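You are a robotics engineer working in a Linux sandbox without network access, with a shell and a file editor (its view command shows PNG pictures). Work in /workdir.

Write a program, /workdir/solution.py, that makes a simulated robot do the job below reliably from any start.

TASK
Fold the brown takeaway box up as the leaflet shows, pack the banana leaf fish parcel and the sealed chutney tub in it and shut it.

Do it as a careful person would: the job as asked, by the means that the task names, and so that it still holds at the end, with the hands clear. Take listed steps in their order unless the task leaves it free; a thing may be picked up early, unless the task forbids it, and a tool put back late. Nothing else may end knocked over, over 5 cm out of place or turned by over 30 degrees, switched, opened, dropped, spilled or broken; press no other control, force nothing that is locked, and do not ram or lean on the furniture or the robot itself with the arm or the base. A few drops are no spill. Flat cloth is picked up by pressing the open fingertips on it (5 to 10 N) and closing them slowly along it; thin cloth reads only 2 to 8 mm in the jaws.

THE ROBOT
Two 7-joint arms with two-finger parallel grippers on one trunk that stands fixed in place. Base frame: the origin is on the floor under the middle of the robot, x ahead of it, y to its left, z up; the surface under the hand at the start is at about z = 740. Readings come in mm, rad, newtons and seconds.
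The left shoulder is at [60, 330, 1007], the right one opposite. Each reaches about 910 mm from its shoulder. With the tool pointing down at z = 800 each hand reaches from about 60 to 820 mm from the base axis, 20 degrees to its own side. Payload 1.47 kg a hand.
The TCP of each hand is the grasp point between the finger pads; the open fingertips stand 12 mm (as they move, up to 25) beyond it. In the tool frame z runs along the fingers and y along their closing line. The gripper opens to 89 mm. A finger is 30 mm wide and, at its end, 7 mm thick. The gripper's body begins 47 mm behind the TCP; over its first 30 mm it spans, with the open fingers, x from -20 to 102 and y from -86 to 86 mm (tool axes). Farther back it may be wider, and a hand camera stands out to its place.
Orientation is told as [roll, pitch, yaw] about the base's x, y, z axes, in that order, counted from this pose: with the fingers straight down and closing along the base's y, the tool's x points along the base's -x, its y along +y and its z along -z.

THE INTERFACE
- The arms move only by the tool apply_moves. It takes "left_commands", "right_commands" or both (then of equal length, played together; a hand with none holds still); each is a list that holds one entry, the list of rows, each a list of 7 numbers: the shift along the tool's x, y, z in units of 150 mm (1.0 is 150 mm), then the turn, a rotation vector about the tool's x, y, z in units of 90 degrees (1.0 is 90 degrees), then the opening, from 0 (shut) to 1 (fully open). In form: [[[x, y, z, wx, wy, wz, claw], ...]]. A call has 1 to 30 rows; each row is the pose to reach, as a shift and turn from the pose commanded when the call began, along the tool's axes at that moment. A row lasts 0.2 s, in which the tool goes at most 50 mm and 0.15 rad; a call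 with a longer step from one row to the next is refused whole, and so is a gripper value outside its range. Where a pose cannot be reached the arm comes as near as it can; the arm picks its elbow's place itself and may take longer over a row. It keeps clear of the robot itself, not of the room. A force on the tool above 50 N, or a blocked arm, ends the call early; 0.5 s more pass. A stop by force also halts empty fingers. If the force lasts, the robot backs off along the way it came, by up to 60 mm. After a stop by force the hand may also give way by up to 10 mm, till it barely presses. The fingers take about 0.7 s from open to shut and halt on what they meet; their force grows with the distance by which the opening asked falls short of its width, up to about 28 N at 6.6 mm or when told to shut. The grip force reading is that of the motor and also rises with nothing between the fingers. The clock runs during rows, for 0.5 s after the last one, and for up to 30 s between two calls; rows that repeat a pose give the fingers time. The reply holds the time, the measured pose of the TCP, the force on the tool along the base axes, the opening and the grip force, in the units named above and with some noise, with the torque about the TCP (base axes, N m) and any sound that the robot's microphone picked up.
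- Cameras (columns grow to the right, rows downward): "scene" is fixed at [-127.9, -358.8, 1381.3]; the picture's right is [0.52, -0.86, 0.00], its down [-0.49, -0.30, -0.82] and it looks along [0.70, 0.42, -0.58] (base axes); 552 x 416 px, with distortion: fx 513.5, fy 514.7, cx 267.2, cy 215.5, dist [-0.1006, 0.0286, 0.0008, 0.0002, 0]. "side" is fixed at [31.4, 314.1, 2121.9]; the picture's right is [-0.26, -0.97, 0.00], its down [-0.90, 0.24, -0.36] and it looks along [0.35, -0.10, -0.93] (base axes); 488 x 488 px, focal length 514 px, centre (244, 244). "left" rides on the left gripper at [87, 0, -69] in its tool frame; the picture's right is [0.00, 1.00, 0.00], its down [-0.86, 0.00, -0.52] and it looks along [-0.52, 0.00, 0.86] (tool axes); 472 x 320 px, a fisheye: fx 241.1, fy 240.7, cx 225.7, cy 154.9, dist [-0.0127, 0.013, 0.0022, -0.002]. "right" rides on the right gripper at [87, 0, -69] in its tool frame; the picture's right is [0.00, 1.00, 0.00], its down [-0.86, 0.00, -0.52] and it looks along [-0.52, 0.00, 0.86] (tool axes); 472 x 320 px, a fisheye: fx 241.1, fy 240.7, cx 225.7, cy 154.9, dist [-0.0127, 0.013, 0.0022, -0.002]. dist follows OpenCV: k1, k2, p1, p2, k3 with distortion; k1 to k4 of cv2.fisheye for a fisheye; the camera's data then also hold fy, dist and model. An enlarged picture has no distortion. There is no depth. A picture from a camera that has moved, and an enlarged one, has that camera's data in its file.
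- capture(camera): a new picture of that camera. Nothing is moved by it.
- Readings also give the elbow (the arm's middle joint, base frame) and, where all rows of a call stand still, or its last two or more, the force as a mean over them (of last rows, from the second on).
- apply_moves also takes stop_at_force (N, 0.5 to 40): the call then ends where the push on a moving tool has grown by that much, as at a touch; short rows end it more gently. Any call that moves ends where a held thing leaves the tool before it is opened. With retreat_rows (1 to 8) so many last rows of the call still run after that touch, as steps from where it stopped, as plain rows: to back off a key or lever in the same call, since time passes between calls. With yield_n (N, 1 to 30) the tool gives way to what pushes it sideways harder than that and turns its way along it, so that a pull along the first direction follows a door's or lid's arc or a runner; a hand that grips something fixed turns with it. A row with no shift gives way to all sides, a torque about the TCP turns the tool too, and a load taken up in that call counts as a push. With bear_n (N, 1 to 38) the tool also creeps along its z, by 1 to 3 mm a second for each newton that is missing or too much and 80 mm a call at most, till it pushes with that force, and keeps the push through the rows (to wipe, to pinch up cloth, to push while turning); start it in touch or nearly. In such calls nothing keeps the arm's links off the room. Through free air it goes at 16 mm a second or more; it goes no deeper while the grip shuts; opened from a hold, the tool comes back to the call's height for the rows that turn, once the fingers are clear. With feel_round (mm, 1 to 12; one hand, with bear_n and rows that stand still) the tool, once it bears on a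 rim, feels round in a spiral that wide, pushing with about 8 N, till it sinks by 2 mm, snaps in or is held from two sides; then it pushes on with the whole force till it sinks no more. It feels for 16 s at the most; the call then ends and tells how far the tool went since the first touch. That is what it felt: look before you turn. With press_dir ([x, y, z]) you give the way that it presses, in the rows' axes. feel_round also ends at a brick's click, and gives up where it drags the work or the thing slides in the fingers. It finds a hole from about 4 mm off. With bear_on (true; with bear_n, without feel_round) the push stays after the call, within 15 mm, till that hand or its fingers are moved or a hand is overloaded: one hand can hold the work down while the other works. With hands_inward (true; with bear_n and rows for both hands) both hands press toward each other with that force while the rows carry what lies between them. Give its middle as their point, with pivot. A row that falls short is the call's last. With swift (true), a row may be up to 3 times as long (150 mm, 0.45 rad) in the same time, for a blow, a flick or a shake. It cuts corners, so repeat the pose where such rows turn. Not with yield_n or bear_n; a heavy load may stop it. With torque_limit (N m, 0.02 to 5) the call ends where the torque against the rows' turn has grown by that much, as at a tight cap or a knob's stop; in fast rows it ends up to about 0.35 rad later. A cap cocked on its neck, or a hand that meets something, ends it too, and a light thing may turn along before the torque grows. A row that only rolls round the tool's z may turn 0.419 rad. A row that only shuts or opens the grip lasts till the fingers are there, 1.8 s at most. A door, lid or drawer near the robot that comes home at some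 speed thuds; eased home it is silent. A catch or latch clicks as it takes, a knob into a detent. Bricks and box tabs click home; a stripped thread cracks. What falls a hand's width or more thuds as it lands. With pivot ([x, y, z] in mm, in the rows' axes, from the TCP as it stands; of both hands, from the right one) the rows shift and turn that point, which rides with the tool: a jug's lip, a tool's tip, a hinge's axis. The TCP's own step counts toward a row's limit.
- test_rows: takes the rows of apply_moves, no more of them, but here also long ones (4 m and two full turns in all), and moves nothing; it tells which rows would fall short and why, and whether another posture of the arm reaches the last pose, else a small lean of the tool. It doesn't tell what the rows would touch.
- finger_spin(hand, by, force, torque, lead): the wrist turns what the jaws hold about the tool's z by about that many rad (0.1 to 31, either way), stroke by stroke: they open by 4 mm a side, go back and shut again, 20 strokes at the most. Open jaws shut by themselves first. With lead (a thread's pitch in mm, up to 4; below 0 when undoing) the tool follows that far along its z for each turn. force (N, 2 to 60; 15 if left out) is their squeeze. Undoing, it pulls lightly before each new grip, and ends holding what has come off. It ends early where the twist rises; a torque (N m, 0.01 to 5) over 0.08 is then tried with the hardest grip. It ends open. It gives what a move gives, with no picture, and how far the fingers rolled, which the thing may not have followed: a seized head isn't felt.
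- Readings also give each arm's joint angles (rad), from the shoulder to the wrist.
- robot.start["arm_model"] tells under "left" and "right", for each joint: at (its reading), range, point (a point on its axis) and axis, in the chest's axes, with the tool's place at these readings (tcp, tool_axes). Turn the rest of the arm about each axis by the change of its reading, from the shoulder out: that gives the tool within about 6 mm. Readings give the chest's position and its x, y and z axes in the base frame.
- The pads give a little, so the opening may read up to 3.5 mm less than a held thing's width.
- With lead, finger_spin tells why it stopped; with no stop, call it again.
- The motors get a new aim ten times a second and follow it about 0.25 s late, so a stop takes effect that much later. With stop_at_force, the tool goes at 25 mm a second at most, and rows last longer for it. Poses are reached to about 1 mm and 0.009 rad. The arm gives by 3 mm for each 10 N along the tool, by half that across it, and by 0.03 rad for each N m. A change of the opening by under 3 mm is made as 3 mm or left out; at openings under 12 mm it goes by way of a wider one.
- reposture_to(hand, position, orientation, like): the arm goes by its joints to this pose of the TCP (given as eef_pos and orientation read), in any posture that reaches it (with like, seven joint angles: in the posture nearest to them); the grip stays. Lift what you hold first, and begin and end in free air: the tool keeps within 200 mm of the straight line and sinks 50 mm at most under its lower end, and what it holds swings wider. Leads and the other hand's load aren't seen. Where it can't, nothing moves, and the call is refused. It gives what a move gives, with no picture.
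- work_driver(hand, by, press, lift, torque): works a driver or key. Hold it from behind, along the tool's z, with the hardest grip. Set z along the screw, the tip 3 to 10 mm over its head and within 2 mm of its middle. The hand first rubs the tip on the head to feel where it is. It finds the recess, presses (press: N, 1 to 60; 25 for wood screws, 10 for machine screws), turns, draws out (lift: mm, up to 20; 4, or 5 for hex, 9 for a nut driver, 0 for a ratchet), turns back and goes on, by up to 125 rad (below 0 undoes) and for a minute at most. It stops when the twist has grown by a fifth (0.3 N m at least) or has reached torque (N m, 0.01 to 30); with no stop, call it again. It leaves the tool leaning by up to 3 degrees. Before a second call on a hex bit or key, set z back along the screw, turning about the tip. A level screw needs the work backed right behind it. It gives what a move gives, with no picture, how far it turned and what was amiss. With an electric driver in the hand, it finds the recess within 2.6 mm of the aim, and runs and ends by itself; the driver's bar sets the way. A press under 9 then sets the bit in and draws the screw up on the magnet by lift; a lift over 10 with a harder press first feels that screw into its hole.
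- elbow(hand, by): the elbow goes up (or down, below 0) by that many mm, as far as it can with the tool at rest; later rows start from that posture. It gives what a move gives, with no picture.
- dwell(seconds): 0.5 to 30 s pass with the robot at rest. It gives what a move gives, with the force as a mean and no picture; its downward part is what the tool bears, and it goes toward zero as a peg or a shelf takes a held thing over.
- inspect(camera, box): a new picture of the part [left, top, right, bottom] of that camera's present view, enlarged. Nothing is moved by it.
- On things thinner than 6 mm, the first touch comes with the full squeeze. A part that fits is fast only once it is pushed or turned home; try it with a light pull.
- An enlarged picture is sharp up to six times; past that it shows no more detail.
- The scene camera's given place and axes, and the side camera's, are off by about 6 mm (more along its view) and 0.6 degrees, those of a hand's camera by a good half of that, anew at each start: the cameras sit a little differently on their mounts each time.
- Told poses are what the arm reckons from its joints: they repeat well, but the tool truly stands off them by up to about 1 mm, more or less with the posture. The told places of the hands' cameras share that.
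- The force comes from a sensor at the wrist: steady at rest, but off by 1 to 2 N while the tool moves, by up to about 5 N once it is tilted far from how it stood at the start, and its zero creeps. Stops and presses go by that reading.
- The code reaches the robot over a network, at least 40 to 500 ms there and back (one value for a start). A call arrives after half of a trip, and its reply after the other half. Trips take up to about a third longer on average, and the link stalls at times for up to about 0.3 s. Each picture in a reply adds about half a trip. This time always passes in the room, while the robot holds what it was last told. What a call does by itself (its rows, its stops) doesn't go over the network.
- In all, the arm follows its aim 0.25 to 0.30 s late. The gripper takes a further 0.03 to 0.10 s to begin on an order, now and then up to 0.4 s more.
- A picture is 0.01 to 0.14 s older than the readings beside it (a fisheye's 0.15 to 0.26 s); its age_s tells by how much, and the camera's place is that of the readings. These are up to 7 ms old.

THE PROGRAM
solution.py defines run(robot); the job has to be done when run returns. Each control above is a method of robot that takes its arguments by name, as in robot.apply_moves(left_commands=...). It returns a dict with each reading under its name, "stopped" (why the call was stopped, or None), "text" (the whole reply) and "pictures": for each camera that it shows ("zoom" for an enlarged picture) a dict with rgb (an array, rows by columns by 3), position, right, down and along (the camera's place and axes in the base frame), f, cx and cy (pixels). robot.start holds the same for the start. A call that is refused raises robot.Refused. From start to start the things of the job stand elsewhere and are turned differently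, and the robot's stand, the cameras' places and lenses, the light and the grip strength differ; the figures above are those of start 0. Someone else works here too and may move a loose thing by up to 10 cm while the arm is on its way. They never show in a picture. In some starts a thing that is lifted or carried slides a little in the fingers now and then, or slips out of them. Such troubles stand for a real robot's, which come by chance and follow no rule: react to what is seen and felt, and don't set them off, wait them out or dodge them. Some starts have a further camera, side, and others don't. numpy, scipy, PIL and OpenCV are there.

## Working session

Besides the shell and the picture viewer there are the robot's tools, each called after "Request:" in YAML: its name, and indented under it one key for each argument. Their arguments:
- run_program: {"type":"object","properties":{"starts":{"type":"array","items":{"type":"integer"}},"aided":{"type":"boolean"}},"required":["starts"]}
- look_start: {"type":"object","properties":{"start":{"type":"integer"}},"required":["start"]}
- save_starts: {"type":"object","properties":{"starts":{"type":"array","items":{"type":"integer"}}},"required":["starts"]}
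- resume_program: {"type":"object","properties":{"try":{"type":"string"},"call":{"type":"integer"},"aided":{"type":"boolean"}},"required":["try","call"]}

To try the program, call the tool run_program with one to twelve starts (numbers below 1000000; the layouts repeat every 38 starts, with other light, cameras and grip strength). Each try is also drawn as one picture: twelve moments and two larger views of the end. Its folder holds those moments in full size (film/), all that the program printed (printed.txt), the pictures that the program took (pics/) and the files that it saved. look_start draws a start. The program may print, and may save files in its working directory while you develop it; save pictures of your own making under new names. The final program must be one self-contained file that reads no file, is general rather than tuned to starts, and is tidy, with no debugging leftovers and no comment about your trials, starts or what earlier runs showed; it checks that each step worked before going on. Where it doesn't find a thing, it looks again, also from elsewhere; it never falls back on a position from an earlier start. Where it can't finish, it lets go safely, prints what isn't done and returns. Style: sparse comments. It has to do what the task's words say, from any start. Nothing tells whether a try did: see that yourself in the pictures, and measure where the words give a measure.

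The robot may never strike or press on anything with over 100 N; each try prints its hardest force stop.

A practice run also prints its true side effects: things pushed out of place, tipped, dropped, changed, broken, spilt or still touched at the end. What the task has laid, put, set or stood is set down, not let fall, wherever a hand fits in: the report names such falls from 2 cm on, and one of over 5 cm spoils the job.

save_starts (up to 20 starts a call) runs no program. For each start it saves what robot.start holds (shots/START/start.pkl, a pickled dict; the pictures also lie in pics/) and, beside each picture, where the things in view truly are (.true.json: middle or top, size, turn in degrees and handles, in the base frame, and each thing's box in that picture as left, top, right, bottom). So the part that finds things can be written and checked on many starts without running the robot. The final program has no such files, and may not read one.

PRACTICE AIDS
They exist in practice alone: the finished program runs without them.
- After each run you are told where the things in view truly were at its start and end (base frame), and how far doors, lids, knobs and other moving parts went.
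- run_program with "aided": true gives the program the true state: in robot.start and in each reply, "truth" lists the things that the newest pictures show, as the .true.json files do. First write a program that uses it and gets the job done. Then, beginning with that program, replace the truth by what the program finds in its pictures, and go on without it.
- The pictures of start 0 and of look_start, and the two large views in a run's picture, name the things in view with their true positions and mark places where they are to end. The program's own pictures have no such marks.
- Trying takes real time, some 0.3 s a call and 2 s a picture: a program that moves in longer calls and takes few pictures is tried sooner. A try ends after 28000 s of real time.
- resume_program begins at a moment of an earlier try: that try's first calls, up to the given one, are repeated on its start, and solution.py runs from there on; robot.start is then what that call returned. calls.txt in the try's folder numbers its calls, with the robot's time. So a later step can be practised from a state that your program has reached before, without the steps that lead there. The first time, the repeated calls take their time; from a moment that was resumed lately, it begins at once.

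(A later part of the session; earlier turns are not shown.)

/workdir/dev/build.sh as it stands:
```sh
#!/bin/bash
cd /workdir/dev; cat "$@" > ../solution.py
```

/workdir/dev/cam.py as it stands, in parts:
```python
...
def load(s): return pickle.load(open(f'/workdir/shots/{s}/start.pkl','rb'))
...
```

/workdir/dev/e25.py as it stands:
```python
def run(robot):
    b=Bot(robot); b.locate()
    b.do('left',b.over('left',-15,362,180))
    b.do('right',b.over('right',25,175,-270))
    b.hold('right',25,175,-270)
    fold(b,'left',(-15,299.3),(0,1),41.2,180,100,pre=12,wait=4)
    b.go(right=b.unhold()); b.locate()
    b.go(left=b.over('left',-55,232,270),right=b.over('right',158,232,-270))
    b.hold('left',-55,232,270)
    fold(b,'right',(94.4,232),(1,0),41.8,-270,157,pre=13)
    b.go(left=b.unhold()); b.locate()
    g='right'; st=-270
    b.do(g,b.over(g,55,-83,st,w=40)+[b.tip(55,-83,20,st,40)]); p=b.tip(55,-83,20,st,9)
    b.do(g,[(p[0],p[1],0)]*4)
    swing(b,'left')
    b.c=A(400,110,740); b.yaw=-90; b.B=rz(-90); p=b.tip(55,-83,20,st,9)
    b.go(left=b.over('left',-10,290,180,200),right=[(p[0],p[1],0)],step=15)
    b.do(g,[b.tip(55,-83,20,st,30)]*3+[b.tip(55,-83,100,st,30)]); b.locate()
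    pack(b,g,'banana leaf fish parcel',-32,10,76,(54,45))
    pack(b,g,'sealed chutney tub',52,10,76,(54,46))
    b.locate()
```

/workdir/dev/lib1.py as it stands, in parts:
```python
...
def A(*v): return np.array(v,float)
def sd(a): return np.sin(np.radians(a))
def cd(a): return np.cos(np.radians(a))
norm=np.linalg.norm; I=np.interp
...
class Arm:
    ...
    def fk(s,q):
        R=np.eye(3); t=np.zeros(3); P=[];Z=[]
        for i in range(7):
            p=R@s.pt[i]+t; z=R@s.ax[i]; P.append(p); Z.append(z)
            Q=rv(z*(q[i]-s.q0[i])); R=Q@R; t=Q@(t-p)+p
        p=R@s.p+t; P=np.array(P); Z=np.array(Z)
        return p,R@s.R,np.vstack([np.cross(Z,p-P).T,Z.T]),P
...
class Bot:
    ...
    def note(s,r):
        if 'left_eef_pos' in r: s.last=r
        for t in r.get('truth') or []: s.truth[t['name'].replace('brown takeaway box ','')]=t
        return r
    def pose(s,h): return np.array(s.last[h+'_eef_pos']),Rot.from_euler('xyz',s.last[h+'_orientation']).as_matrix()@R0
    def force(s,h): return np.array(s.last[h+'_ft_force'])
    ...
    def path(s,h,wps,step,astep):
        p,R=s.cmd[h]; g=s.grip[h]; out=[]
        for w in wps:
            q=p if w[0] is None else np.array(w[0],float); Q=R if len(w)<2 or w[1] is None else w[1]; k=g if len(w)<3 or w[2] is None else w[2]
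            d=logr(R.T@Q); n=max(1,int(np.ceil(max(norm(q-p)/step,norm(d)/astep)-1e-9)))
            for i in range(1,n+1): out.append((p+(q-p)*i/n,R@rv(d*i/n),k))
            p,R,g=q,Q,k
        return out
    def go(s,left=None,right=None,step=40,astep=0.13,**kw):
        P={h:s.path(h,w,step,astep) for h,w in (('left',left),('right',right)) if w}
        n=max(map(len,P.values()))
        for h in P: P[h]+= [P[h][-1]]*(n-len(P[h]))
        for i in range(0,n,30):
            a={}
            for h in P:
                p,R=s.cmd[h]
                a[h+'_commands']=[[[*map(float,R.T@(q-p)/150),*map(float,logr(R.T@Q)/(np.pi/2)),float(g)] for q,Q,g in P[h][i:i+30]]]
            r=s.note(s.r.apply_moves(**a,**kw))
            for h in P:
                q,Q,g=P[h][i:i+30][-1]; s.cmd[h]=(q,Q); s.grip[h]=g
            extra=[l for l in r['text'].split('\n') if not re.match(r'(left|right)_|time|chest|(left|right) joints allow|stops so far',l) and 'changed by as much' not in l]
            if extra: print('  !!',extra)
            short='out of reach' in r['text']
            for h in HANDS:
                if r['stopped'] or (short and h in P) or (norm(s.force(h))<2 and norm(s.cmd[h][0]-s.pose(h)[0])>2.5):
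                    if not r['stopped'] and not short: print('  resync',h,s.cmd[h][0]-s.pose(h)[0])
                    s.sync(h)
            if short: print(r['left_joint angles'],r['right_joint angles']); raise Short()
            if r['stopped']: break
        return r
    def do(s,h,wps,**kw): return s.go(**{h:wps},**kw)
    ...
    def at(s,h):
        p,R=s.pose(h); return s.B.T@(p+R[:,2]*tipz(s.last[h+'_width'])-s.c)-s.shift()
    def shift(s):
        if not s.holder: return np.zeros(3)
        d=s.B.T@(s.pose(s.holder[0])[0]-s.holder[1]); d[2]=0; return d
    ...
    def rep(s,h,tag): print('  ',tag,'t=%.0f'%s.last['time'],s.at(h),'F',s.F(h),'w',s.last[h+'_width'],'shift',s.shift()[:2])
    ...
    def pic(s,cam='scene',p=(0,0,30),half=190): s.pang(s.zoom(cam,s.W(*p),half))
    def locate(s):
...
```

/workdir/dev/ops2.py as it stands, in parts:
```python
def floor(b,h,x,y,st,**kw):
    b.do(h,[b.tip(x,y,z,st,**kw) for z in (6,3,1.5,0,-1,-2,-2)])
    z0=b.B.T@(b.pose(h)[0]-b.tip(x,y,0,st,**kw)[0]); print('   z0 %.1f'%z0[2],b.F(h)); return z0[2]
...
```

Request:
run_program:
  starts: [28]
  aided: true

```text
start 28: the program ran to its end; ended at 83 s after 40 calls; force stops 1, the hardest at 53 N; side effects: none; picture: runs/049_start28/film.png
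truly, at the start (base frame, mm): brown takeaway box middle [394.0, 131.0, 741.0], turned -92.0 degrees; banana leaf fish parcel middle [328.0, -192.0, 758.0], turned 137.0 degrees; brown takeaway box inside top [396.0, 131.0, 743.0], turned -92.0 degrees; sealed chutney tub middle [393.0, -122.0, 760.0], turned 137.0 degrees; small steel tray middle [352.0, -166.0, 746.0], turned 137.0 degrees; brown takeaway box back wall middle [506.0, 127.0, 741.0], turned to -0.0 degrees (shut 90.0, open 0.0); brown takeaway box right back ear middle [501.0, 4.0, 741.0], turned to 0.0 degrees (shut 90.0, open 0.0); brown takeaway box right side middle [390.0, 7.0, 741.0], turned to 0.0 degrees (shut 90.0, open 0.0); brown takeaway box left side middle [398.0, 255.0, 741.0], turned to 0.0 degrees (shut 90.0, open 0.0); brown takeaway box left back ear middle [509.0, 251.0, 741.0], turned to 0.0 degrees (shut 90.0, open 0.0); brown takeaway box front wall middle [282.0, 135.0, 741.0], turned to -0.0 degrees (shut 90.0, open 0.0); brown takeaway box left front ear middle [286.0, 259.0, 741.0], turned to -0.0 degrees (shut 90.0, open 0.0); brown takeaway box lid middle [612.0, 124.0, 741.0], turned to 0.0 degrees (shut 90.0, open 0.0); brown takeaway box wall top middle [254.0, 136.0, 741.0], turned to -0.0 degrees (shut 90.0, open 0.0); brown takeaway box right front ear middle [277.0, 11.0, 741.0], turned to -0.0 degrees (shut 90.0, open 0.0); brown takeaway box right lid wing middle [612.0, 10.0, 741.0], turned to 0.0 degrees (shut 90.0, open 0.0)
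truly, at the end (base frame, mm): brown takeaway box middle [394.0, 131.0, 741.0], turned -92.0 degrees; banana leaf fish parcel middle [328.0, -192.0, 758.0], turned 137.0 degrees; brown takeaway box inside top [396.0, 131.0, 743.0], turned -92.0 degrees; sealed chutney tub middle [393.0, -122.0, 760.0], turned 137.0 degrees; brown takeaway box left back ear middle [509.0, 251.0, 741.0], turned to 0.0 degrees (shut 90.0, open 0.0); brown takeaway box left lid wing middle [619.0, 238.0, 741.0], turned to 0.0 degrees (shut 90.0, open 0.0); brown takeaway box left side middle [398.0, 255.0, 741.0], turned to 0.0 degrees (shut 90.0, open 0.0); brown takeaway box right lid wing middle [612.0, 10.0, 741.0], turned to 0.0 degrees (shut 90.0, open 0.0); brown takeaway box back wall middle [506.0, 127.0, 741.0], turned to -0.0 degrees (shut 90.0, open 0.0); takeaway box leaflet middle [739.0, 507.0, 873.0], turned -83.0 degrees; brown takeaway box right back ear middle [501.0, 4.0, 741.0], turned to 0.0 degrees (shut 90.0, open 0.0); brown takeaway box lid middle [612.0, 124.0, 741.0], turned to 0.0 degrees (shut 90.0, open 0.0); brown takeaway box left front ear middle [286.0, 259.0, 741.0], turned to -0.0 degrees (shut 90.0, open 0.0); brown takeaway box lid flap middle [714.0, 120.0, 741.0], turned to 0.0 degrees (shut 90.0, open 0.0); yellow napkin middle [611.0, -460.0, 746.0], its own corners [[536.0, -458.0, 741.0], [434.0, -554.0, 742.0], [621.0, -398.0, 742.0], [805.0, -393.0, 749.0]], 54% lying open; brown takeaway box front wall middle [282.0, 135.0, 741.0], turned to -0.0 degrees (shut 90.0, open 0.0)
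truly, parts that move: brown takeaway box back wall turns from 90 (shut) to 0 (open) degrees: -0 at the start, -0 to -0 on the way, -0 at the end; brown takeaway box right back ear turns from 90 (shut) to 0 (open) degrees: 0 at the start, 0 to 0 on the way, 0 at the end; brown takeaway box right side turns from 90 (shut) to 0 (open) degrees: 0 at the start, 0 to 0 on the way, 0 at the end; brown takeaway box left side turns from 90 (shut) to 0 (open) degrees: 0 at the start, 0 to 0 on the way, 0 at the end; brown takeaway box left back ear turns from 90 (shut) to 0 (open) degrees: 0 at the start, 0 to 0 on the way, 0 at the end; brown takeaway box front wall turns from 90 (shut) to 0 (open) degrees: -0 at the start, -0 to -0 on the way, -0 at the end; brown takeaway box left front ear turns from 90 (shut) to 0 (open) degrees: -0 at the start, -0 to -0 on the way, -0 at the end; brown takeaway box lid turns from 90 (shut) to 0 (open) degrees: 0 at the start, 0 to 0 on the way, 0 at the end
  !! ['stopped in row 3 (left hand): the force on the tool passed its limit at 53 N (the readings are from after the stop); the commanded pose is now the measured one']
  resync left [ 1.1  0.5 -2.5]
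```

```bash
cd /workdir; ls runs/049_start28; python3 - <<'E'
for h0 in ('left','right'):
  for l in open('runs/049_start28/k.txt'):
    h,q,dp,dr,F,T,tip,d=eval(l)
    if h==h0: print(h[0],d,'dp',dp,'dr',[round(x*1000) for x in dr],'F',F,'T',T,'tip',tip)
E
```

```text
calls.txt
film
film.png
k.txt
pics
printed.txt
solution.py
l (0, 0, 10) dp [0.7, 0.2, -0.1] dr [-2, -2, 2] F [0.1, 0.1, 0.2] T [-0.02, 0.03, 0.0] tip [-0.75, -0.15, 10.1]
l (0, 0, 2) dp [0.4, 0.5, 0.1] dr [-2, -2, 2] F [0.1, -0.2, 0.0] T [0.03, 0.02, 0.0] tip [-0.45, -0.45, 1.9]
l (0, 0, 0) dp [0.5, 0.4, -0.3] dr [-2, -2, 2] F [-0.1, 0.0, 1.5] T [0.04, -0.05, 0.0] tip [-0.55, -0.35, 0.3]
l (0, 0, -2) dp [0.5, 0.4, -2.2] dr [-2, -2, 2] F [-1.6, -0.2, 5.9] T [0.03, -0.01, 0.01] tip [-0.55, -0.35, 0.2]
l (0, 0, -5) dp [0.5, 0.4, -5.2] dr [-2, 0, 2] F [-4.9, -0.4, 14.5] T [0.01, 0.02, 0.0] tip [-0.5, -0.35, 0.2]
l (0, 0, -10) dp [0.5, 0.4, -10.2] dr [-2, 0, 2] F [-10.1, -0.7, 29.0] T [-0.02, 0.13, 0.0] tip [-0.5, -0.35, 0.2]
l (0, 0, -14) dp [0.5, 0.4, -14.1] dr [-2, 0, 2] F [-14.1, -1.1, 40.8] T [-0.02, 0.24, 0.0] tip [-0.5, -0.35, 0.1]
l (6, 0, -14) dp [1.32, 0.82, -3.41] dr [0, 0, 0] F [-2.4, -1.5, 6.2] T [-0.04, -0.07, 0.0] tip [0.85, -0.45, 0.3]
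l (0, 0, -14) dp [-0.9, 0.5, -14.3] dr [-2, 0, 4] F [-7.8, -1.8, 34.4] T [-0.05, 0.29, -0.01] tip [0.9, -0.45, 0.3]
l (-6, 0, -14) dp [-6.8, 0.5, -14.3] dr [-4, 5, 2] F [1.1, -2.0, 28.7] T [-0.03, 0.37, 0.02] tip [0.92, -0.4, 0.3]
l (0, 0, -14) dp [-0.9, 0.5, -14.3] dr [-2, 2, 4] F [-7.7, -1.9, 34.2] T [-0.06, 0.3, 0.0] tip [0.95, -0.45, 0.3]
l (0, 6, -14) dp [-0.8, 5.8, -14.3] dr [9, 0, 7] F [-6.8, -16.6, 34.4] T [-0.4, 0.23, 0.07] tip [0.8, -0.02, 0.3]
l (0, 0, -14) dp [-0.9, 0.1, -14.3] dr [-4, 0, 5] F [-9.2, 0.6, 34.9] T [-0.01, 0.28, -0.13] tip [0.9, -0.0, 0.3]
l (0, -6, -14) dp [-1.1, -5.3, -14.2] dr [-14, 0, -4] F [-9.2, 14.6, 33.6] T [0.36, 0.31, -0.1] tip [1.1, -0.36, 0.2]
l (0, 0, -14) dp [-1.1, 0.4, -14.2] dr [-2, 2, -2] F [-7.8, -1.9, 33.6] T [-0.04, 0.27, 0.12] tip [1.15, -0.35, 0.2]
l (0, 0, -7) dp [-1.1, 0.4, -7.2] dr [-2, 2, 0] F [-0.5, -1.8, 13.8] T [0.0, 0.11, 0.09] tip [1.15, -0.35, 0.2]
l (0, 0, 3) dp [0.0, 0.0, 0.0] dr [0, 0, 0] F [-0.2, 0.5, -0.2] T [-0.06, -0.02, 0.01] tip [-1.12, -0.45, 5.5]
l (0, 0, 100) dp [0.7, -0.4, 0.2] dr [2, 2, -7] F [0.0, -0.1, -0.5] T [0.02, 0.0, -0.01] tip [-0.65, 0.35, 99.8]
l (0, 0, 10) dp [-0.4, -0.6, -0.1] dr [-2, -2, -1] F [0.1, 0.3, 0.2] T [-0.04, 0.03, 0.0] tip [0.35, 0.65, 10.1]
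l (0, 0, 2) dp [-0.5, -0.6, -0.2] dr [5, 2, -2] F [0.1, -0.1, 0.3] T [0.02, 0.01, 0.0] tip [0.55, 0.48, 2.2]
l (0, 0, 0) dp [-0.6, -0.4, -0.6] dr [3, 2, -2] F [0.2, 0.0, 1.1] T [0.02, 0.01, 0.0] tip [0.65, 0.33, 0.6]
l (0, 0, -2) dp [-0.6, -0.4, -2.5] dr [3, 2, -2] F [-1.5, -0.3, 4.5] T [0.08, 0.04, 0.02] tip [0.65, 0.33, 0.5]
l (0, 0, -5) dp [-0.6, -0.3, -5.5] dr [2, 2, -2] F [-4.3, -0.4, 10.9] T [0.09, 0.12, 0.03] tip [0.65, 0.25, 0.5]
l (0, 0, -10) dp [-0.6, -0.3, -10.4] dr [2, 4, -2] F [-9.1, -0.8, 21.3] T [0.12, 0.25, 0.02] tip [0.7, 0.25, 0.4]
l (0, 0, -14) dp [-0.6, -0.3, -14.4] dr [2, 4, -2] F [-13.1, -0.6, 29.6] T [0.07, 0.35, 0.03] tip [0.7, 0.25, 0.4]
l (6, 0, -14) dp [1.9, -0.6, -14.5] dr [2, -3, -3] F [-17.2, -0.3, 31.7] T [0.07, 0.38, 0.05] tip [4.03, 0.55, 0.5]
l (0, 0, -14) dp [-3.7, -0.6, -14.5] dr [1, 11, -3] F [-7.2, 0.1, 26.0] T [0.08, 0.18, 0.05] tip [3.97, 0.58, 0.5]
l (-6, 0, -14) dp [-9.3, -0.5, -14.4] dr [2, 26, -1] F [3.1, -0.4, 20.7] T [0.11, -0.06, 0.06] tip [3.93, 0.45, 0.41]
l (0, 0, -14) dp [-3.7, -0.5, -14.4] dr [2, 12, -2] F [-5.6, 0.1, 25.4] T [0.08, 0.25, 0.04] tip [3.99, 0.45, 0.4]
l (0, 6, -14) dp [-3.7, 5.4, -14.4] dr [4, 10, 0] F [-6.7, -7.9, 25.7] T [0.12, 0.22, 0.17] tip [3.94, 0.5, 0.4]
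l (0, 0, -14) dp [-3.7, -0.5, -14.4] dr [2, 12, 0] F [-6.1, 0.3, 25.5] T [0.08, 0.23, -0.02] tip [3.99, 0.45, 0.4]
l (0, -6, -14) dp [-3.8, -6.5, -14.4] dr [0, 12, -3] F [-5.7, 8.1, 25.4] T [0.1, 0.21, -0.14] tip [4.09, 0.5, 0.4]
l (0, 0, -14) dp [-3.8, -0.5, -14.4] dr [2, 12, -3] F [-6.3, 0.2, 25.7] T [0.07, 0.2, 0.07] tip [4.09, 0.45, 0.4]
l (0, 0, -7) dp [-3.8, -0.5, -7.5] dr [2, 11, -3] F [-0.1, 0.4, 13.3] T [0.08, 0.14, 0.06] tip [4.07, 0.45, 0.5]
l (0, 0, 3) dp [-0.7, -0.3, 0.4] dr [5, 2, -1] F [0.2, 0.1, 0.1] T [0.0, 0.04, 0.0] tip [0.75, 0.18, 2.6]
l (0, 0, 100) dp [0.0, -0.9, 0.0] dr [5, 2, -1] F [0.0, 0.1, -0.1] T [-0.01, 0.01, 0.0] tip [0.05, 0.78, 100.0]
r (0, 0, 10) dp [-0.2, -0.7, 0.6] dr [-3, 4, -2] F [-0.3, 0.3, -0.2] T [-0.04, -0.03, 0.01] tip [0.3, 0.77, 9.4]
r (0, 0, 2) dp [-0.5, -1.1, 0.3] dr [-3, 4, -2] F [0.1, 0.0, 0.2] T [-0.01, 0.02, 0.0] tip [0.6, 1.17, 1.7]
r (0, 0, 0) dp [-0.6, -1.0, 0.2] dr [-3, 2, -2] F [-0.2, -0.2, 0.8] T [0.0, 0.04, 0.0] tip [0.65, 1.07, -0.2]
r (0, 0, -2) dp [-0.6, -1.0, -1.7] dr [-3, 2, -2] F [-1.3, -0.4, 3.9] T [-0.07, 0.09, 0.0] tip [0.65, 1.07, -0.3]
r (0, 0, -5) dp [-0.7, -1.0, -4.7] dr [-4, 0, -2] F [-3.8, -1.7, 9.2] T [-0.1, 0.24, 0.02] tip [0.7, 1.1, -0.3]
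r (0, 0, -10) dp [-0.7, -1.0, -9.6] dr [-4, 0, -2] F [-8.3, -3.9, 18.5] T [-0.14, 0.39, 0.02] tip [0.7, 1.1, -0.4]
r (0, 0, -14) dp [-0.7, -1.0, -13.6] dr [-4, -2, -2] F [-11.9, -5.4, 25.6] T [-0.2, 0.47, 0.04] tip [0.65, 1.1, -0.4]
r (6, 0, -14) dp [0.0, 0.0, 0.0] dr [0, 0, 0] F [-0.9, -0.6, 3.2] T [-0.08, 0.05, -0.02] tip [3.55, 1.75, -0.4]
r (0, 0, -14) dp [-3.5, -1.6, -13.6] dr [-9, 2, -4] F [-4.0, -1.8, 21.8] T [-0.07, 0.39, 0.0] tip [3.55, 1.82, -0.4]
r (-6, 0, -14) dp [-9.1, -1.5, -13.8] dr [-12, 18, -2] F [4.8, -0.9, 19.3] T [-0.02, 0.15, 0.04] tip [3.54, 1.79, -0.19]
r (0, 0, -14) dp [-3.5, -1.6, -13.6] dr [-9, 4, -4] F [-3.4, -2.9, 22.8] T [-0.08, 0.42, 0.01] tip [3.6, 1.82, -0.4]
r (0, 6, -14) dp [-3.6, 4.2, -13.5] dr [0, 0, -2] F [-5.9, -9.2, 24.6] T [-0.23, 0.43, 0.13] tip [3.6, 1.8, -0.5]
r (0, 0, -14) dp [-3.5, -1.6, -13.6] dr [-7, 3, -4] F [-2.7, -2.7, 21.6] T [-0.07, 0.42, 0.03] tip [3.57, 1.77, -0.4]
r (0, -6, -14) dp [-3.4, -7.4, -13.6] dr [-17, 5, -7] F [-1.9, 4.9, 21.3] T [0.09, 0.38, -0.09] tip [3.52, 1.81, -0.4]
r (0, 0, -14) dp [-3.5, -1.6, -13.5] dr [-9, 2, -5] F [-5.0, -2.2, 23.9] T [-0.09, 0.41, 0.03] tip [3.55, 1.82, -0.5]
r (0, 0, -7) dp [-3.5, -1.6, -6.6] dr [-9, 5, -4] F [0.6, 0.6, 11.4] T [-0.03, 0.12, 0.01] tip [3.62, 1.82, -0.4]
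r (0, 0, 3) dp [0.3, -0.9, 1.1] dr [-4, -2, -4] F [0.3, 0.1, 0.1] T [-0.01, 0.06, -0.01] tip [-0.35, 1.0, 1.9]
r (0, 0, 100) dp [0.0, -0.5, 0.2] dr [-4, 0, -4] F [0.3, 0.0, -0.5] T [-0.01, 0.06, -0.01] tip [-0.0, 0.6, 99.8]
r (0, 0, 10) dp [0.4, -0.4, -0.1] dr [-2, 2, 2] F [0.1, -0.1, 0.1] T [0.02, 0.03, -0.01] tip [-0.35, 0.45, 10.1]
r (0, 0, 2) dp [0.1, -0.4, 0.5] dr [-2, 2, 2] F [0.3, 0.1, -0.1] T [-0.02, 0.04, 0.0] tip [-0.05, 0.45, 1.5]
r (0, 0, 0) dp [0.0, -0.3, 0.4] dr [-2, 2, 2] F [-0.1, -0.1, 0.8] T [-0.01, 0.06, -0.01] tip [0.05, 0.35, -0.4]
r (0, 0, -2) dp [-0.1, -0.3, -1.6] dr [-2, 2, 2] F [-1.0, -0.2, 3.2] T [-0.07, 0.09, -0.03] tip [0.15, 0.35, -0.4]
r (0, 0, -5) dp [-0.1, -0.3, -4.5] dr [-2, 2, 2] F [-3.4, -1.3, 7.6] T [-0.06, 0.18, -0.04] tip [0.15, 0.35, -0.5]
r (0, 0, -10) dp [-0.3, -0.4, -9.5] dr [0, 3, 3] F [-7.7, -2.3, 14.5] T [-0.13, 0.22, -0.06] tip [0.37, 0.4, -0.5]
r (0, 0, -14) dp [-0.4, -0.5, -13.7] dr [0, 7, 3] F [-9.4, -2.5, 19.6] T [-0.15, 0.31, -0.08] tip [0.57, 0.5, -0.3]
r (6, 0, -14) dp [-0.7, -1.6, -13.7] dr [-2, 5, 4] F [-10.2, -1.5, 19.6] T [-0.22, 0.33, -0.1] tip [6.82, 1.65, -0.3]
r (0, 0, -14) dp [-6.2, -1.5, -13.7] dr [-3, 24, 1] F [2.8, 1.0, 14.0] T [-0.16, -0.02, -0.02] tip [6.78, 1.57, -0.29]
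r (-6, 0, -14) dp [-8.0, -1.0, -13.6] dr [-4, 30, 0] F [7.3, 0.5, 12.5] T [-0.12, -0.1, 0.08] tip [2.73, 1.1, -0.39]
r (0, 0, -14) dp [-2.5, -1.1, -13.6] dr [-2, 14, 0] F [-4.7, -1.1, 17.6] T [-0.13, 0.17, 0.01] tip [2.84, 1.15, -0.4]
r (0, 6, -14) dp [-2.7, 4.9, -13.6] dr [2, 9, 3] F [-7.9, -7.5, 19.5] T [-0.06, 0.25, 0.04] tip [2.92, 1.05, -0.4]
r (0, 0, -14) dp [-2.6, -1.1, -13.6] dr [-2, 12, 3] F [-5.2, -1.1, 18.2] T [-0.16, 0.2, -0.06] tip [2.89, 1.15, -0.4]
r (0, -6, -14) dp [-2.5, -6.9, -13.7] dr [-7, 14, 0] F [-4.3, 4.3, 17.0] T [-0.16, 0.18, -0.11] tip [2.84, 1.07, -0.3]
r (0, 0, -14) dp [-2.6, -1.0, -13.6] dr [-2, 12, 2] F [-5.0, -0.7, 18.0] T [-0.2, 0.21, -0.05] tip [2.89, 1.05, -0.4]
r (0, 0, -7) dp [-2.6, -1.0, -6.6] dr [-3, 12, 2] F [1.0, 0.9, 7.8] T [-0.08, 0.04, -0.01] tip [2.89, 1.07, -0.4]
r (0, 0, 3) dp [-0.2, 0.0, 0.2] dr [-2, 2, 1] F [0.0, -0.1, 0.1] T [0.01, 0.0, -0.01] tip [0.25, 0.05, 2.8]
r (0, 0, 100) dp [-0.4, 0.1, 1.2] dr [-4, 3, 1] F [0.5, 0.6, 0.3] T [-0.08, 0.05, -0.01] tip [0.47, -0.0, 98.8]
```

```bash
cd /workdir; cat > dev/fitk.py <<'E'
import sys; sys.path.insert(0,'/workdir/dev')
exec(open('/workdir/dev/lib1.py').read())
import cam
np.set_printoptions(precision=3)
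st=cam.load(28); arms={h:Arm(st['arm_model'][h],A(0,0,1007)) for h in ('left','right')}
rows=[eval(l) for l in open(sys.argv[1])]
M=[];y=[];lab=[]
for h0 in arms:
    R=[r for r in rows if r[0]==h0]
    for a,b in zip(R,R[1:]):
        if a[4][2]<3 or b[4][2]<3 or (6,0,-14) in (a[7],b[7]): continue
        J=arms[h0].fk(b[1])[2]; F=np.array(b[4])-a[4]; T=np.cross(A(0,0,-24.2),F)*0+(np.array(b[5])-a[5])*1000
        w=np.r_[1,1,1,60,60,60]
        M.append(J*(J.T@np.r_[F,T])*w[:,None]); y.append(-np.r_[np.array(b[2])-a[2],np.array(b[3])-a[3]]*w); lab.append((h0[0],b[7]))
M=np.array(M); y=np.array(y); print(len(M))
from scipy.optimize import nnls
c=nnls(M.reshape(-1,7)*1e-6,y.ravel())[0]*1e-6
print('Nm/rad',1e-3/(c+1e-12))
for l,a,bb in list(zip(lab,y,M@c)): print(l,a.round(1),bb.round(1))
E
python3 dev/fitk.py runs/049_start28/k.txt
```

```text
40
Nm/rad [3.738e+02 3.956e+02 1.763e+03 1.000e+09 1.000e+09 1.174e+02 1.614e+01]
('l', (0, 0, -5)) [-0.  -0.   3.  -0.  -0.1 -0. ] [ 0.5  0.1  0.9  0.  -0.1 -0. ]
('l', (0, 0, -10)) [-0. -0.  5. -0. -0. -0.] [ 1.   0.3  1.6  0.  -0.2  0. ]
('l', (0, 0, -14)) [-0.  -0.   3.9 -0.  -0.  -0. ] [ 0.9  0.2  1.3  0.  -0.2  0. ]
('l', (-6, 0, -14)) [ 5.9 -0.  -0.   0.1 -0.3  0.1] [ 3.8  0.2  1.4  0.1 -0.9  0. ]
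('l', (0, 0, -14)) [-5.9 -0.  -0.  -0.1  0.2 -0.1] [-3.8 -0.2 -1.5 -0.1  0.9 -0. ]
('l', (0, 6, -14)) [-0.1 -5.3 -0.  -0.7  0.1 -0.2] [-0.4 -3.5 -0.4 -0.   0.2 -0.5]
('l', (0, 0, -14)) [ 0.1  5.7 -0.   0.8 -0.   0.1] [-0.4  3.8  0.2 -0.  -0.   0.1]
('l', (0, -6, -14)) [ 0.2  5.4 -0.1  0.6  0.   0.5] [ 0.2  3.3  0.3  0.  -0.2  0.8]
('l', (0, 0, -14)) [-0.  -5.7 -0.  -0.7 -0.1 -0.1] [-0.2 -3.7 -0.3 -0.   0.2  0. ]
('l', (0, 0, -7)) [-0.  -0.  -7.  -0.  -0.  -0.1] [-1.2 -0.4 -2.2 -0.   0.3 -0.2]
('l', (0, 0, -5)) [-0.  -0.1  3.   0.1 -0.  -0. ] [ 0.8  0.1  2.4  0.  -0.2  0. ]
('l', (0, 0, -10)) [-0.  -0.   4.9 -0.  -0.1 -0. ] [ 1.1 -0.1  3.7  0.  -0.3 -0.1]
('l', (0, 0, -14)) [-0. -0.  4. -0. -0. -0.] [ 0.7  0.3  2.9  0.  -0.2  0.1]
('l', (-6, 0, -14)) [ 5.6 -0.1 -0.1 -0.1 -0.9 -0.1] [ 5.  -0.4  1.9  0.1 -1.2 -0.1]
('l', (0, 0, -14)) [-5.6 -0.  -0.  -0.   0.8  0.1] [-4.5  0.4 -1.7 -0.   1.1  0. ]
('l', (0, 6, -14)) [-0.  -5.9 -0.  -0.1  0.1 -0.1] [-0.5 -5.6 -0.4 -0.1  0.2 -0.2]
('l', (0, 0, -14)) [-0.   5.9 -0.   0.1 -0.1 -0. ] [ 0.3  5.7  0.3  0.1 -0.1  0. ]
('l', (0, -6, -14)) [ 0.1  6.  -0.   0.1 -0.   0.2] [ 0.3  5.5  0.3  0.1 -0.1  0.2]
('l', (0, 0, -14)) [-0.  -6.  -0.  -0.1 -0.  -0. ] [-0.2 -5.5 -0.2 -0.1  0.1  0.1]
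('l', (0, 0, -7)) [-0.  -0.  -6.9 -0.   0.1 -0. ] [-1.3 -0.1 -4.5 -0.   0.3 -0. ]
('r', (0, 0, -5)) [ 0.1 -0.   3.   0.1  0.1 -0. ] [ 0.4  0.1  2.6  0.  -0.1  0.1]
('r', (0, 0, -10)) [-0.  -0.   4.9 -0.  -0.  -0. ] [ 0.8  0.3  4.8  0.1 -0.2 -0. ]
('r', (0, 0, -14)) [-0.  -0.   4.  -0.   0.1 -0. ] [ 0.5  0.5  3.7  0.1 -0.2  0.1]
('r', (-6, 0, -14)) [ 5.6 -0.1  0.2  0.2 -1.  -0.1] [ 5.7 -0.6  2.7  0.5 -1.1 -0.1]
('r', (0, 0, -14)) [-5.6  0.1 -0.2 -0.2  0.8  0.1] [-4.8 -0.3 -1.8 -0.4  1.   0.1]
('r', (0, 6, -14)) [ 0.1 -5.8 -0.1 -0.5  0.2 -0.1] [-0.4 -5.2 -1.1 -0.3  0.5 -0. ]
('r', (0, 0, -14)) [-0.1  5.8  0.1  0.4 -0.2  0.1] [ 0.3  5.1  0.5  0.3 -0.5  0.1]
('r', (0, -6, -14)) [-0.1  5.8 -0.   0.6 -0.1  0.2] [-0.3  7.   1.9  0.3 -0.6  0.2]
('r', (0, 0, -14)) [ 0.1 -5.8 -0.1 -0.5  0.2 -0.1] [-0.4 -5.8 -1.  -0.3  0.6 -0.1]
('r', (0, 0, -7)) [-0.  -0.  -6.9 -0.  -0.2 -0.1] [-1.3 -0.5 -6.6 -0.2  0.3 -0.1]
('r', (0, 0, -5)) [-0.  -0.   2.9 -0.  -0.  -0. ] [ 0.6 -0.4  3.3  0.  -0.1 -0.1]
('r', (0, 0, -10)) [ 0.2  0.1  5.  -0.1 -0.1 -0.1] [ 0.7  0.4  5.2  0.  -0.2 -0.1]
('r', (0, 0, -14)) [ 0.1  0.1  4.2 -0.  -0.2 -0. ] [ 1.4  0.7  4.7  0.1 -0.4 -0. ]
('r', (-6, 0, -14)) [ 1.8 -0.5 -0.1  0.1 -0.4  0.1] [ 2.6 -1.4  0.9  0.1 -0.5  0.2]
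('r', (0, 0, -14)) [-5.5  0.1 -0.  -0.1  1.   0. ] [-6.1  0.5 -1.6 -0.4  1.3 -0.1]
('r', (0, 6, -14)) [ 0.2 -6.  -0.  -0.2  0.3 -0.2] [-0.3 -7.6 -0.7 -0.2  0.5 -0.5]
('r', (0, 0, -14)) [-0.1  6.  -0.   0.2 -0.2 -0. ] [ 0.2  7.6  1.   0.2 -0.5  0.3]
('r', (0, -6, -14)) [-0.1  5.8  0.1  0.3 -0.1  0.2] [-0.9  6.7 -0.   0.1 -0.2  0.4]
('r', (0, 0, -14)) [ 0.1 -5.9 -0.1 -0.3  0.1 -0.1] [ 0.8 -6.2 -0.1 -0.1  0.2 -0.3]
('r', (0, 0, -7)) [-0.  -0.  -7.   0.1 -0.  -0. ] [-1.1 -0.3 -7.7 -0.1  0.3  0.1]
```

```bash
cd /workdir; cat > dev/fitk.py <<'E'
import sys; sys.path.insert(0,'/workdir/dev')
exec(open('/workdir/dev/lib1.py').read())
import cam
np.set_printoptions(precision=3)
st=cam.load(28); arms={h:Arm(st['arm_model'][h],A(0,0,1007)) for h in ('left','right')}
rows=[eval(l) for l in open(sys.argv[1])]
M=[];y=[];lab=[]
for h0 in arms:
    R=[r for r in rows if r[0]==h0]
    for a,b in zip(R,R[1:]):
        if a[4][2]<3 or b[4][2]<3 or (6,0,-14) in (a[7],b[7]): continue
        J=arms[h0].fk(b[1])[2]; F=np.array(b[4])-a[4]; T=(np.array(b[5])-a[5])*1000
        w=np.r_[1,1,1,60,60,60]
        X=np.zeros((6,3)); X[:2,0]=F[:2]; X[2,1]=F[2]; X[3:,2]=T/1000
        M.append(np.c_[J*(J.T@np.r_[F,T])*1e-6,X]*w[:,None]); y.append(-np.r_[np.array(b[2])-a[2],np.array(b[3])-a[3]]*w); lab.append((h0[0],b[7]))
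M=np.array(M); y=np.array(y); print(len(M))
from scipy.optimize import nnls
c=nnls(M.reshape(-1,10),y.ravel())[0]
print('Nm/rad',1e3/(c[:7]+1e-9),c[7:],c[:7])
print((y-M@c).std(0))
for l,a,bb in list(zip(lab,y,M@c))[::3]: print(l,a.round(1),bb.round(1))
E
python3 dev/fitk.py runs/049_start28/k.txt
```

```text
40
Nm/rad [1.634e+03 9.357e+02 6.854e+02 9.159e+02 2.803e+02 5.000e+02 1.000e+12] [0.234 0.296 0.026] [0.612 1.069 1.459 1.092 3.567 2.    0.   ]
[0.455 0.354 0.388 0.067 0.073 0.061]
('l', (0, 0, -5)) [-0.  -0.   3.  -0.  -0.1 -0. ] [-0.2  0.1  3.1 -0.  -0.1 -0. ]
('l', (-6, 0, -14)) [ 5.9 -0.  -0.   0.1 -0.3  0.1] [ 4.9  0.2 -0.4  0.1 -0.3  0. ]
('l', (0, 0, -14)) [ 0.1  5.7 -0.   0.8 -0.   0.1] [-0.7  6.1  0.3  0.6  0.   0.1]
('l', (0, 0, -7)) [-0.  -0.  -7.  -0.  -0.  -0.1] [ 0.3 -0.3 -7.2  0.   0.  -0.1]
('l', (0, 0, -14)) [-0. -0.  4. -0. -0. -0.] [-0.2  0.3  3.9 -0.1 -0.   0. ]
('l', (0, 6, -14)) [-0.  -5.9 -0.  -0.1  0.1 -0.1] [-0.6 -6.  -0.3 -0.1  0.  -0.2]
('l', (0, 0, -14)) [-0.  -6.  -0.  -0.1 -0.  -0. ] [-0.3 -5.9 -0.1 -0.2  0.  -0. ]
('r', (0, 0, -10)) [-0.  -0.   4.9 -0.  -0.  -0. ] [-0.1 -0.1  5.2  0.   0.  -0. ]
('r', (0, 0, -14)) [-5.6  0.1 -0.2 -0.2  0.8  0.1] [-4.7 -0.4 -0.6 -0.2  0.9  0. ]
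('r', (0, -6, -14)) [-0.1  5.8 -0.   0.6 -0.1  0.2] [-0.4  6.9  1.3  0.6 -0.2  0.1]
('r', (0, 0, -5)) [-0.  -0.   2.9 -0.  -0.  -0. ] [ 0.1 -0.4  3.   0.   0.  -0. ]
('r', (-6, 0, -14)) [ 1.8 -0.5 -0.1  0.1 -0.4  0.1] [ 2.4 -1.2  0.3  0.  -0.3  0.1]
('r', (0, 0, -14)) [-0.1  6.  -0.   0.2 -0.2 -0. ] [ 0.4  6.2  0.5  0.2 -0.2  0. ]
('r', (0, 0, -7)) [-0.  -0.  -7.   0.1 -0.  -0. ] [ 0.  -0.1 -7.   0.1  0.   0.1]
```

```bash
cd /workdir/dev
cat > ops5.py <<'E'
JC=A(.61,1.07,1.46,1.09,3.57,2.,0)*1e-6
def give(b,h):
    if not hasattr(b,'arms'): b.arms={k:Arm(b.r.start['arm_model'][k],A(0,0,1007)) for k in HANDS}
    p,R,J,_=b.arms[h].fk(b.last[h+'_joint angles']); r=R[:,2]*24.2
    J=J[:3]+np.cross(J[3:].T,r).T
    return (J*JC)@J.T+R@np.diag([.25,.25,.296])@R.T
def push(b,h,wp,f,C=None):
    C=give(b,h) if C is None else C
    return (wp[0]-C@(b.B@A(*f)),)+wp[1:]
def hold(b,h,x,y,st,lat=(0,0),f=34):
    b.do(h,[b.tip(x,y,z,st) for z in (9,6,4,3,2,1.5,1.5)]); C=give(b,h)
    p,R=b.pose(h); off=b.cmd[h][0]-p+C@b.force(h); wp=(p+off,b.cmd[h][1],0)
    b.do(h,[push(b,h,wp,(0,0,f*.6),C)]+[push(b,h,wp,(*lat,f),C)]*2,step=4)
    b.holder=(h,b.pose(h)[0]); b.held=wp; print('hold',h,b.pose(h)[0]-p,b.F(h),off)
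def unhold(b,z=90):
    h=b.holder[0]; b.c=b.c+b.B@b.shift(); b.holder=None; p=b.pose(h)[0]
    return [((b.cmd[h][0]+p)/2,),(p+A(0,0,1),),(p+A(0,0,8),),(p+A(0,0,z),)]
def fold(b,h,hinge,d,L,st,end,wait=8,f0=18):
    hinge=A(*hinge); d=A(*d)
    z0=floor(b,h,*(hinge+d*(L+22)),st); C=give(b,h); ref=0
    def P(th,fz=0):
        r=L-I(th,[0,45,70],[0,1,6]); fr=I(th,[0,42,65,85],[f0,f0,8,0]); ft=I(th,[0,12,90],[0,5.5,4.5])
        wp=b.tip(*(hinge+d*(r*cd(th)+1.45*sd(th)+16+ref)),z0+1.45+r*sd(th)-1.45*cd(th),st)
        return push(b,h,wp,(*(d*(fr*cd(th)+ft*sd(th))),fr*sd(th)-ft*cd(th)+fz),C)
    b.do(h,[push(b,h,b.tip(*(hinge+d*(L+16)),z0,st),(0,0,3),C),P(0,3),P(0,3)],step=3); b.rep(h,0)
    ref=(b.at(h)+b.shift()-A(*hinge,0))[:2]@d-L-16; print('   ref',ref)
    for seg in ((0,3,6,10,14,18),(22,26,30,34),(38,42,46),(50,55,60),(65,70,78,86)):
        b.do(h,[P(t) for t in seg]); b.rep(h,seg[-1])
    b.do(h,[P(t) for t in np.arange(end,86,-7)[::-1]]+[P(end)]); b.rep(h,end); b.note(b.r.dwell(seconds=wait)); b.pic(p=(*hinge,20),half=120)
    def Q(th): return b.tip(*(hinge+d*((L-6)*cd(th)+1.45*sd(th)+16+ref)),z0+1.45+(L-6)*sd(th)-1.45*cd(th),st)
    b.do(h,[Q(end-20),Q(end-40),Q(end-65),Q(end-75),(Q(end-75)[0]+A(0,0,60),)])
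E
sed -e "s/b.hold('right',25,175,-270)/hold(b,'right',25,175,-270,(0,-5))/; s/b.hold('left',-55,232,270)/hold(b,'left',-55,232,270,(-5,0))/; s/b.unhold()/unhold(b)/; s/,pre=1[23]//" e25.py > e27.py
./build.sh lib1.py ops2.py ops4.py ops5.py e27.py
```

```text
(no output)
```

Request:
resume_program:
  try: "040_start28"
  call: 197
  aided: true

```text
start 28: the program ran to its end; ended at 557 s after 67 calls; force stops 0; side effects: none; picture: runs/050_start28/film.png
truly, at the start (base frame, mm): brown takeaway box middle [394.0, 131.0, 741.0], turned -92.0 degrees; banana leaf fish parcel middle [328.0, -192.0, 758.0], turned 137.0 degrees; brown takeaway box inside top [396.0, 131.0, 743.0], turned -92.0 degrees; sealed chutney tub middle [393.0, -122.0, 760.0], turned 137.0 degrees; small steel tray middle [352.0, -166.0, 746.0], turned 137.0 degrees; brown takeaway box back wall middle [506.0, 127.0, 741.0], turned to -0.0 degrees (shut 90.0, open 0.0); brown takeaway box right back ear middle [501.0, 4.0, 741.0], turned to 0.0 degrees (shut 90.0, open 0.0); brown takeaway box right side middle [390.0, 7.0, 741.0], turned to 0.0 degrees (shut 90.0, open 0.0); brown takeaway box left side middle [398.0, 255.0, 741.0], turned to 0.0 degrees (shut 90.0, open 0.0); brown takeaway box left back ear middle [509.0, 251.0, 741.0], turned to 0.0 degrees (shut 90.0, open 0.0); brown takeaway box front wall middle [282.0, 135.0, 741.0], turned to -0.0 degrees (shut 90.0, open 0.0); brown takeaway box left front ear middle [286.0, 259.0, 741.0], turned to -0.0 degrees (shut 90.0, open 0.0); brown takeaway box lid middle [612.0, 124.0, 741.0], turned to 0.0 degrees (shut 90.0, open 0.0); brown takeaway box wall top middle [254.0, 136.0, 741.0],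 turned to -0.0 degrees (shut 90.0, open 0.0); brown takeaway box right front ear middle [277.0, 11.0, 741.0], turned to -0.0 degrees (shut 90.0, open 0.0); brown takeaway box right lid wing middle [612.0, 10.0, 741.0], turned to 0.0 degrees (shut 90.0, open 0.0)
truly, at the end (base frame, mm): brown takeaway box middle [400.0, 111.0, 741.0], turned -90.0 degrees; banana leaf fish parcel middle [410.0, 143.0, 757.0], turned 180.0 degrees; brown takeaway box inside top [401.0, 111.0, 743.0], turned -90.0 degrees; sealed chutney tub middle [411.0, 59.0, 759.0], turned 175.0 degrees; brown takeaway box lid flap middle [656.0, 112.0, 889.0], turned to 57.7 degrees (shut 90.0, open 0.0); brown takeaway box right side middle [400.0, 12.0, 767.0], turned to 89.7 degrees (shut 90.0, open 0.0); brown takeaway box right back ear middle [485.0, 40.0, 767.0], turned to 85.6 degrees (shut 90.0, open 0.0); brown takeaway box wall top middle [316.0, 110.0, 792.0], turned to 87.2 degrees (shut 90.0, open 0.0); brown takeaway box inner wall middle [320.0, 110.0, 767.0], turned to 92.0 degrees (shut 90.0, open 0.0); brown takeaway box front wall middle [313.0, 110.0, 767.0], turned to 89.4 degrees (shut 90.0, open 0.0); brown takeaway box back wall middle [506.0, 111.0, 757.0], turned to 38.4 degrees (shut 90.0, open 0.0); brown takeaway box left back ear middle [485.0, 182.0, 767.0], turned to 85.5 degrees (shut 90.0, open 0.0); brown takeaway box left side middle [399.0, 210.0, 767.0], turned to 89.6 degrees (shut 90.0, open 0.0); brown takeaway box lid middle [591.0, 111.0, 821.0], turned to -2.3 degrees (shut 90.0, open 0.0); brown takeaway box right lid wing middle [583.0, 19.0, 838.0], turned to 95.2 degrees (shut 90.0, open 0.0); brown takeaway box left lid wing middle [582.0,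 206.0, 838.0], turned to 88.6 degrees (shut 90.0, open 0.0)
truly, parts that move: brown takeaway box back wall turns from 90 (shut) to 0 (open) degrees: -0 at the start, -0.2 to 89.1 on the way, 38.4 at the end; brown takeaway box right back ear turns from 90 (shut) to 0 (open) degrees: 0 at the start, 0 to 89.5 on the way, 85.6 at the end; brown takeaway box right side turns from 90 (shut) to 0 (open) degrees: 0 at the start, 0 to 89.9 on the way, 89.7 at the end; brown takeaway box left side turns from 90 (shut) to 0 (open) degrees: 0 at the start, 0 to 89.9 on the way, 89.6 at the end; brown takeaway box left back ear turns from 90 (shut) to 0 (open) degrees: 0 at the start, 0 to 89.5 on the way, 85.5 at the end; brown takeaway box front wall turns from 90 (shut) to 0 (open) degrees: -0 at the start, -0 to 90 on the way, 89.4 at the end; brown takeaway box left front ear turns from 90 (shut) to 0 (open) degrees: -0 at the start, -0 to -0 on the way, -0 at the end; brown takeaway box lid turns from 90 (shut) to 0 (open) degrees: 0 at the start, -6.7 to 0.3 on the way, -2.3 at the end
BE=83 LLW=88 LS=89 RBE=84 RS=89 WT=87
hold right [-0.4 -0.4 -0.5] [-0.5 -5.4 35.3] [0.8 0.7 0.9]
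   z0 0.7 [-0.4  0.   3.1]
   0 t=410 [-15.4 356.3   1.2] F [-0.7 21.3  3. ] w 0.0 shift [0. 0.]
   ref -0.17891861866839065
   18 t=412 [-16.4 353.9  13.5] F [-1.7 20.3  0.9] w 0.0 shift [-0.  -0.6]
   34 t=413 [-16.5 349.5  23.9] F [-1.3 20.   6.1] w 0.0 shift [-0.  -0.7]
   46 t=414 [-16.2 343.   29.4] F [-2.3 14.7  7.9] w 0.0 shift [ 0.1 -0.7]
   60 t=416 [-14.3 327.2  23. ] F [ 0.4  3.4 -2. ] w 0.0 shift [ 0.1 -0.7]
   86 t=417 [-13.9 316.7  36. ] F [-0.4  2.9 -1.5] w 0.0 shift [-0.  -0.7]
   100 t=418 [-14.2 308.8  35.9] F [ 0.1  4.  -1.2] w 0.0 shift [ 0.1 -0.7]
    328,105,742 y-89 t0 FW=89 IW=91 LBE=83 LF=101 LLW=88 LS=89 RBE=84 RS=89 WT=87
    327,104,742 y-89 t0 FW=89 IW=91 LBE=83 LF=57 LLW=88 LS=89 RBE=84 RS=89 WT=87
hold left [-0.7 -0.1 -0.6] [-6.4  1.1 35.1] [-0.5  0.3  0.1]
   z0 -0.4 [ 0.2 -0.   1.4]
   0 t=442 [151.8 230.8   0.1] F [20.1 -0.8  4.5] w 0.0 shift [-0.  -0.1]
   ref -0.35928097382124236
   18 t=444 [150.6 230.9  10.9] F [19.7  0.6 -0.8] w 0.0 shift [-0.1 -0.1]
   34 t=445 [146.6 231.   21. ] F [20.3  0.1  4.9] w 0.0 shift [-0.2 -0.1]
   46 t=446 [137.9 231.   29.2] F [12.7  0.3  6.9] w 0.0 shift [-0.2 -0.1]
   60 t=448 [125.9 227.5  27.7] F [ 3.8  1.  -1. ] w 0.0 shift [-0.2 -0.1]
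   86 t=449 [112.8 229.7  35.3] F [ 3.6 -0.4 -1.6] w 0.0 shift [-0.2 -0.1]
   157 t=452 [ 78.2 230.2  14.2] F [2.3 1.2 2.2] w 0.0 shift [-0.2 -0.1]
    327,104,742 y-89 t0 IW=91 LBE=83 LF=57 LLW=88 LS=89 RBE=83 RLW=160 RS=89 WT=87
    327,104,742 y-89 t0 IW=91 LBE=83 LF=57 LLW=88 LS=89 RBE=83 RLW=95 RS=89 WT=87
   0 t=486 [-94.  195.3  16.6] F [-1.   0.7 -0.2] w 2.8 shift [0. 0.]
   88 t=493 [-95.2  77.1 111.4] F [-2.7  3.7  0.3] w 3.1 shift [0. 0.]
   42 t=505 [-94.2 157.4  85. ] F [-1.6  1.6  0. ] w 3.1 shift [0. 0.]
    400,111,741 y-90 t0 BW=38 FW=89 IW=92 L=-2 LBE=85 LF=57 LLW=88 LS=89 RBE=85 RLW=95 RS=89 WT=87
banana leaf fish parcel [303. -72.   9.] -313.0
   ask 54 53.9 0.2 [-0.1  0.5 -0.4]
   ask 45 48.6 8.7 [ 0.1  0.5 -0.4]
   load [0.3, 0.0, -1.6] 48.6 8.4
   down t=535 [-32.1  10.    8.5] F [-0.2  0.6  1.6] w 48.6 shift [0. 0.]
sealed chutney tub [233.  -7.   9.] -313.0
   ask 54 54.2 0.1 [ 0.1  0.5 -0.3]
   ask 46 50.4 18.0 [ 0.1  0.4 -0.1]
   load [0.4, 0.0, -0.5] 50.4 17.8
   down t=555 [52.4 10.5  8.6] F [-0.2  1.   1.3] w 50.4 shift [0. 0.]
    400,111,741 y-90 t0 BW=38 FW=89 IW=92 L=-2 LBE=85 LF=57 LLW=88 LS=89 RBE=85 RLW=95 RS=89 WT=87
```

```bash
cd /workdir/dev; tail -1 ../runs/050_start28/calls.txt
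cat > e28.py <<'E'
def run(robot):
    b=Bot(robot); b.locate(); g='right'; h='left'; X=0; st=180
    def S(y,z): return b.tip(0,y,z,-270,0,tx=15)
    def P(th): return b.tip(X,86.6+212*cd(th)+1.45*sd(th)+16,212*sd(th)-18,st)
    def Q(d,r=140): return b.tip(X,86.6-r*sd(d)+1.45*cd(d)+16,51.45+r*cd(d)+1.45*sd(d),st)
    b.go(right=[S(-110,90),S(-100,30),S(-95.5,30)],left=[b.tip(X,290,115,st)],step=25)
    b.do(h,[P(t) for t in (38,42,46,50,55,60,65,70,75,80,85,90)]+[Q(d) for d in (4,8,12,16,20,24,28,32,36,40)]); b.rep(h,40); b.rep(g,40); b.pic(p=(0,50,100),half=220)
    b.do(g,[S(-135,58)],step=20)
    b.do(h,[Q(44),Q(48),Q(52),Q(56),Q(60,120),Q(62,100),Q(64,75),Q(66,50),Q(70,50)],step=12); b.rep(h,70); b.pic(p=(0,0,50),half=160)
    for y in (-100,-90,-81):
        b.do(g,[S(y,58)]*2,step=5); b.rep(g,y); b.rep(h,y); b.pic(p=(0,-60,60),half=120)
    for d in (75,80,84):
        b.do(h,[Q(d,50)]*2,step=2); b.rep(h,d); b.rep(g,d); b.pic(p=(0,-60,60),half=120)
        assert norm(b.F(h))<20
    b.do(g,[S(-110,58),b.tip(100,-140,100,-270)],step=20)
    b.do(h,[Q(84,50),Q(82,90),Q(82,135)],step=10); b.rep(h,82); b.pic(p=(0,0,50),half=160)
    for seg in ((85,87),(89,),(90.5,)):
        r=b.do(h,[Q(d,135) for d in seg]+[Q(seg[-1],135)]*2,step=3); b.rep(h,seg[-1]); b.pic(p=(0,0,50),half=160)
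        if norm(b.F(h))>15: break
    b.note(b.r.dwell(seconds=8))
    b.do(h,[b.tip(X,-32,60,st),b.tip(X,-32,70,st)],step=3); b.pic(p=(0,0,50),half=160)
    b.do(h,[b.tip(X,-32,200,st)]); b.pic(p=(0,0,50),half=160)
    b.note(b.r.dwell(seconds=20)); b.pic(p=(0,0,50),half=160)
E
./build.sh lib1.py ops2.py ops4.py ops5.py e28.py
```

```text
264 556.8 s capture
```

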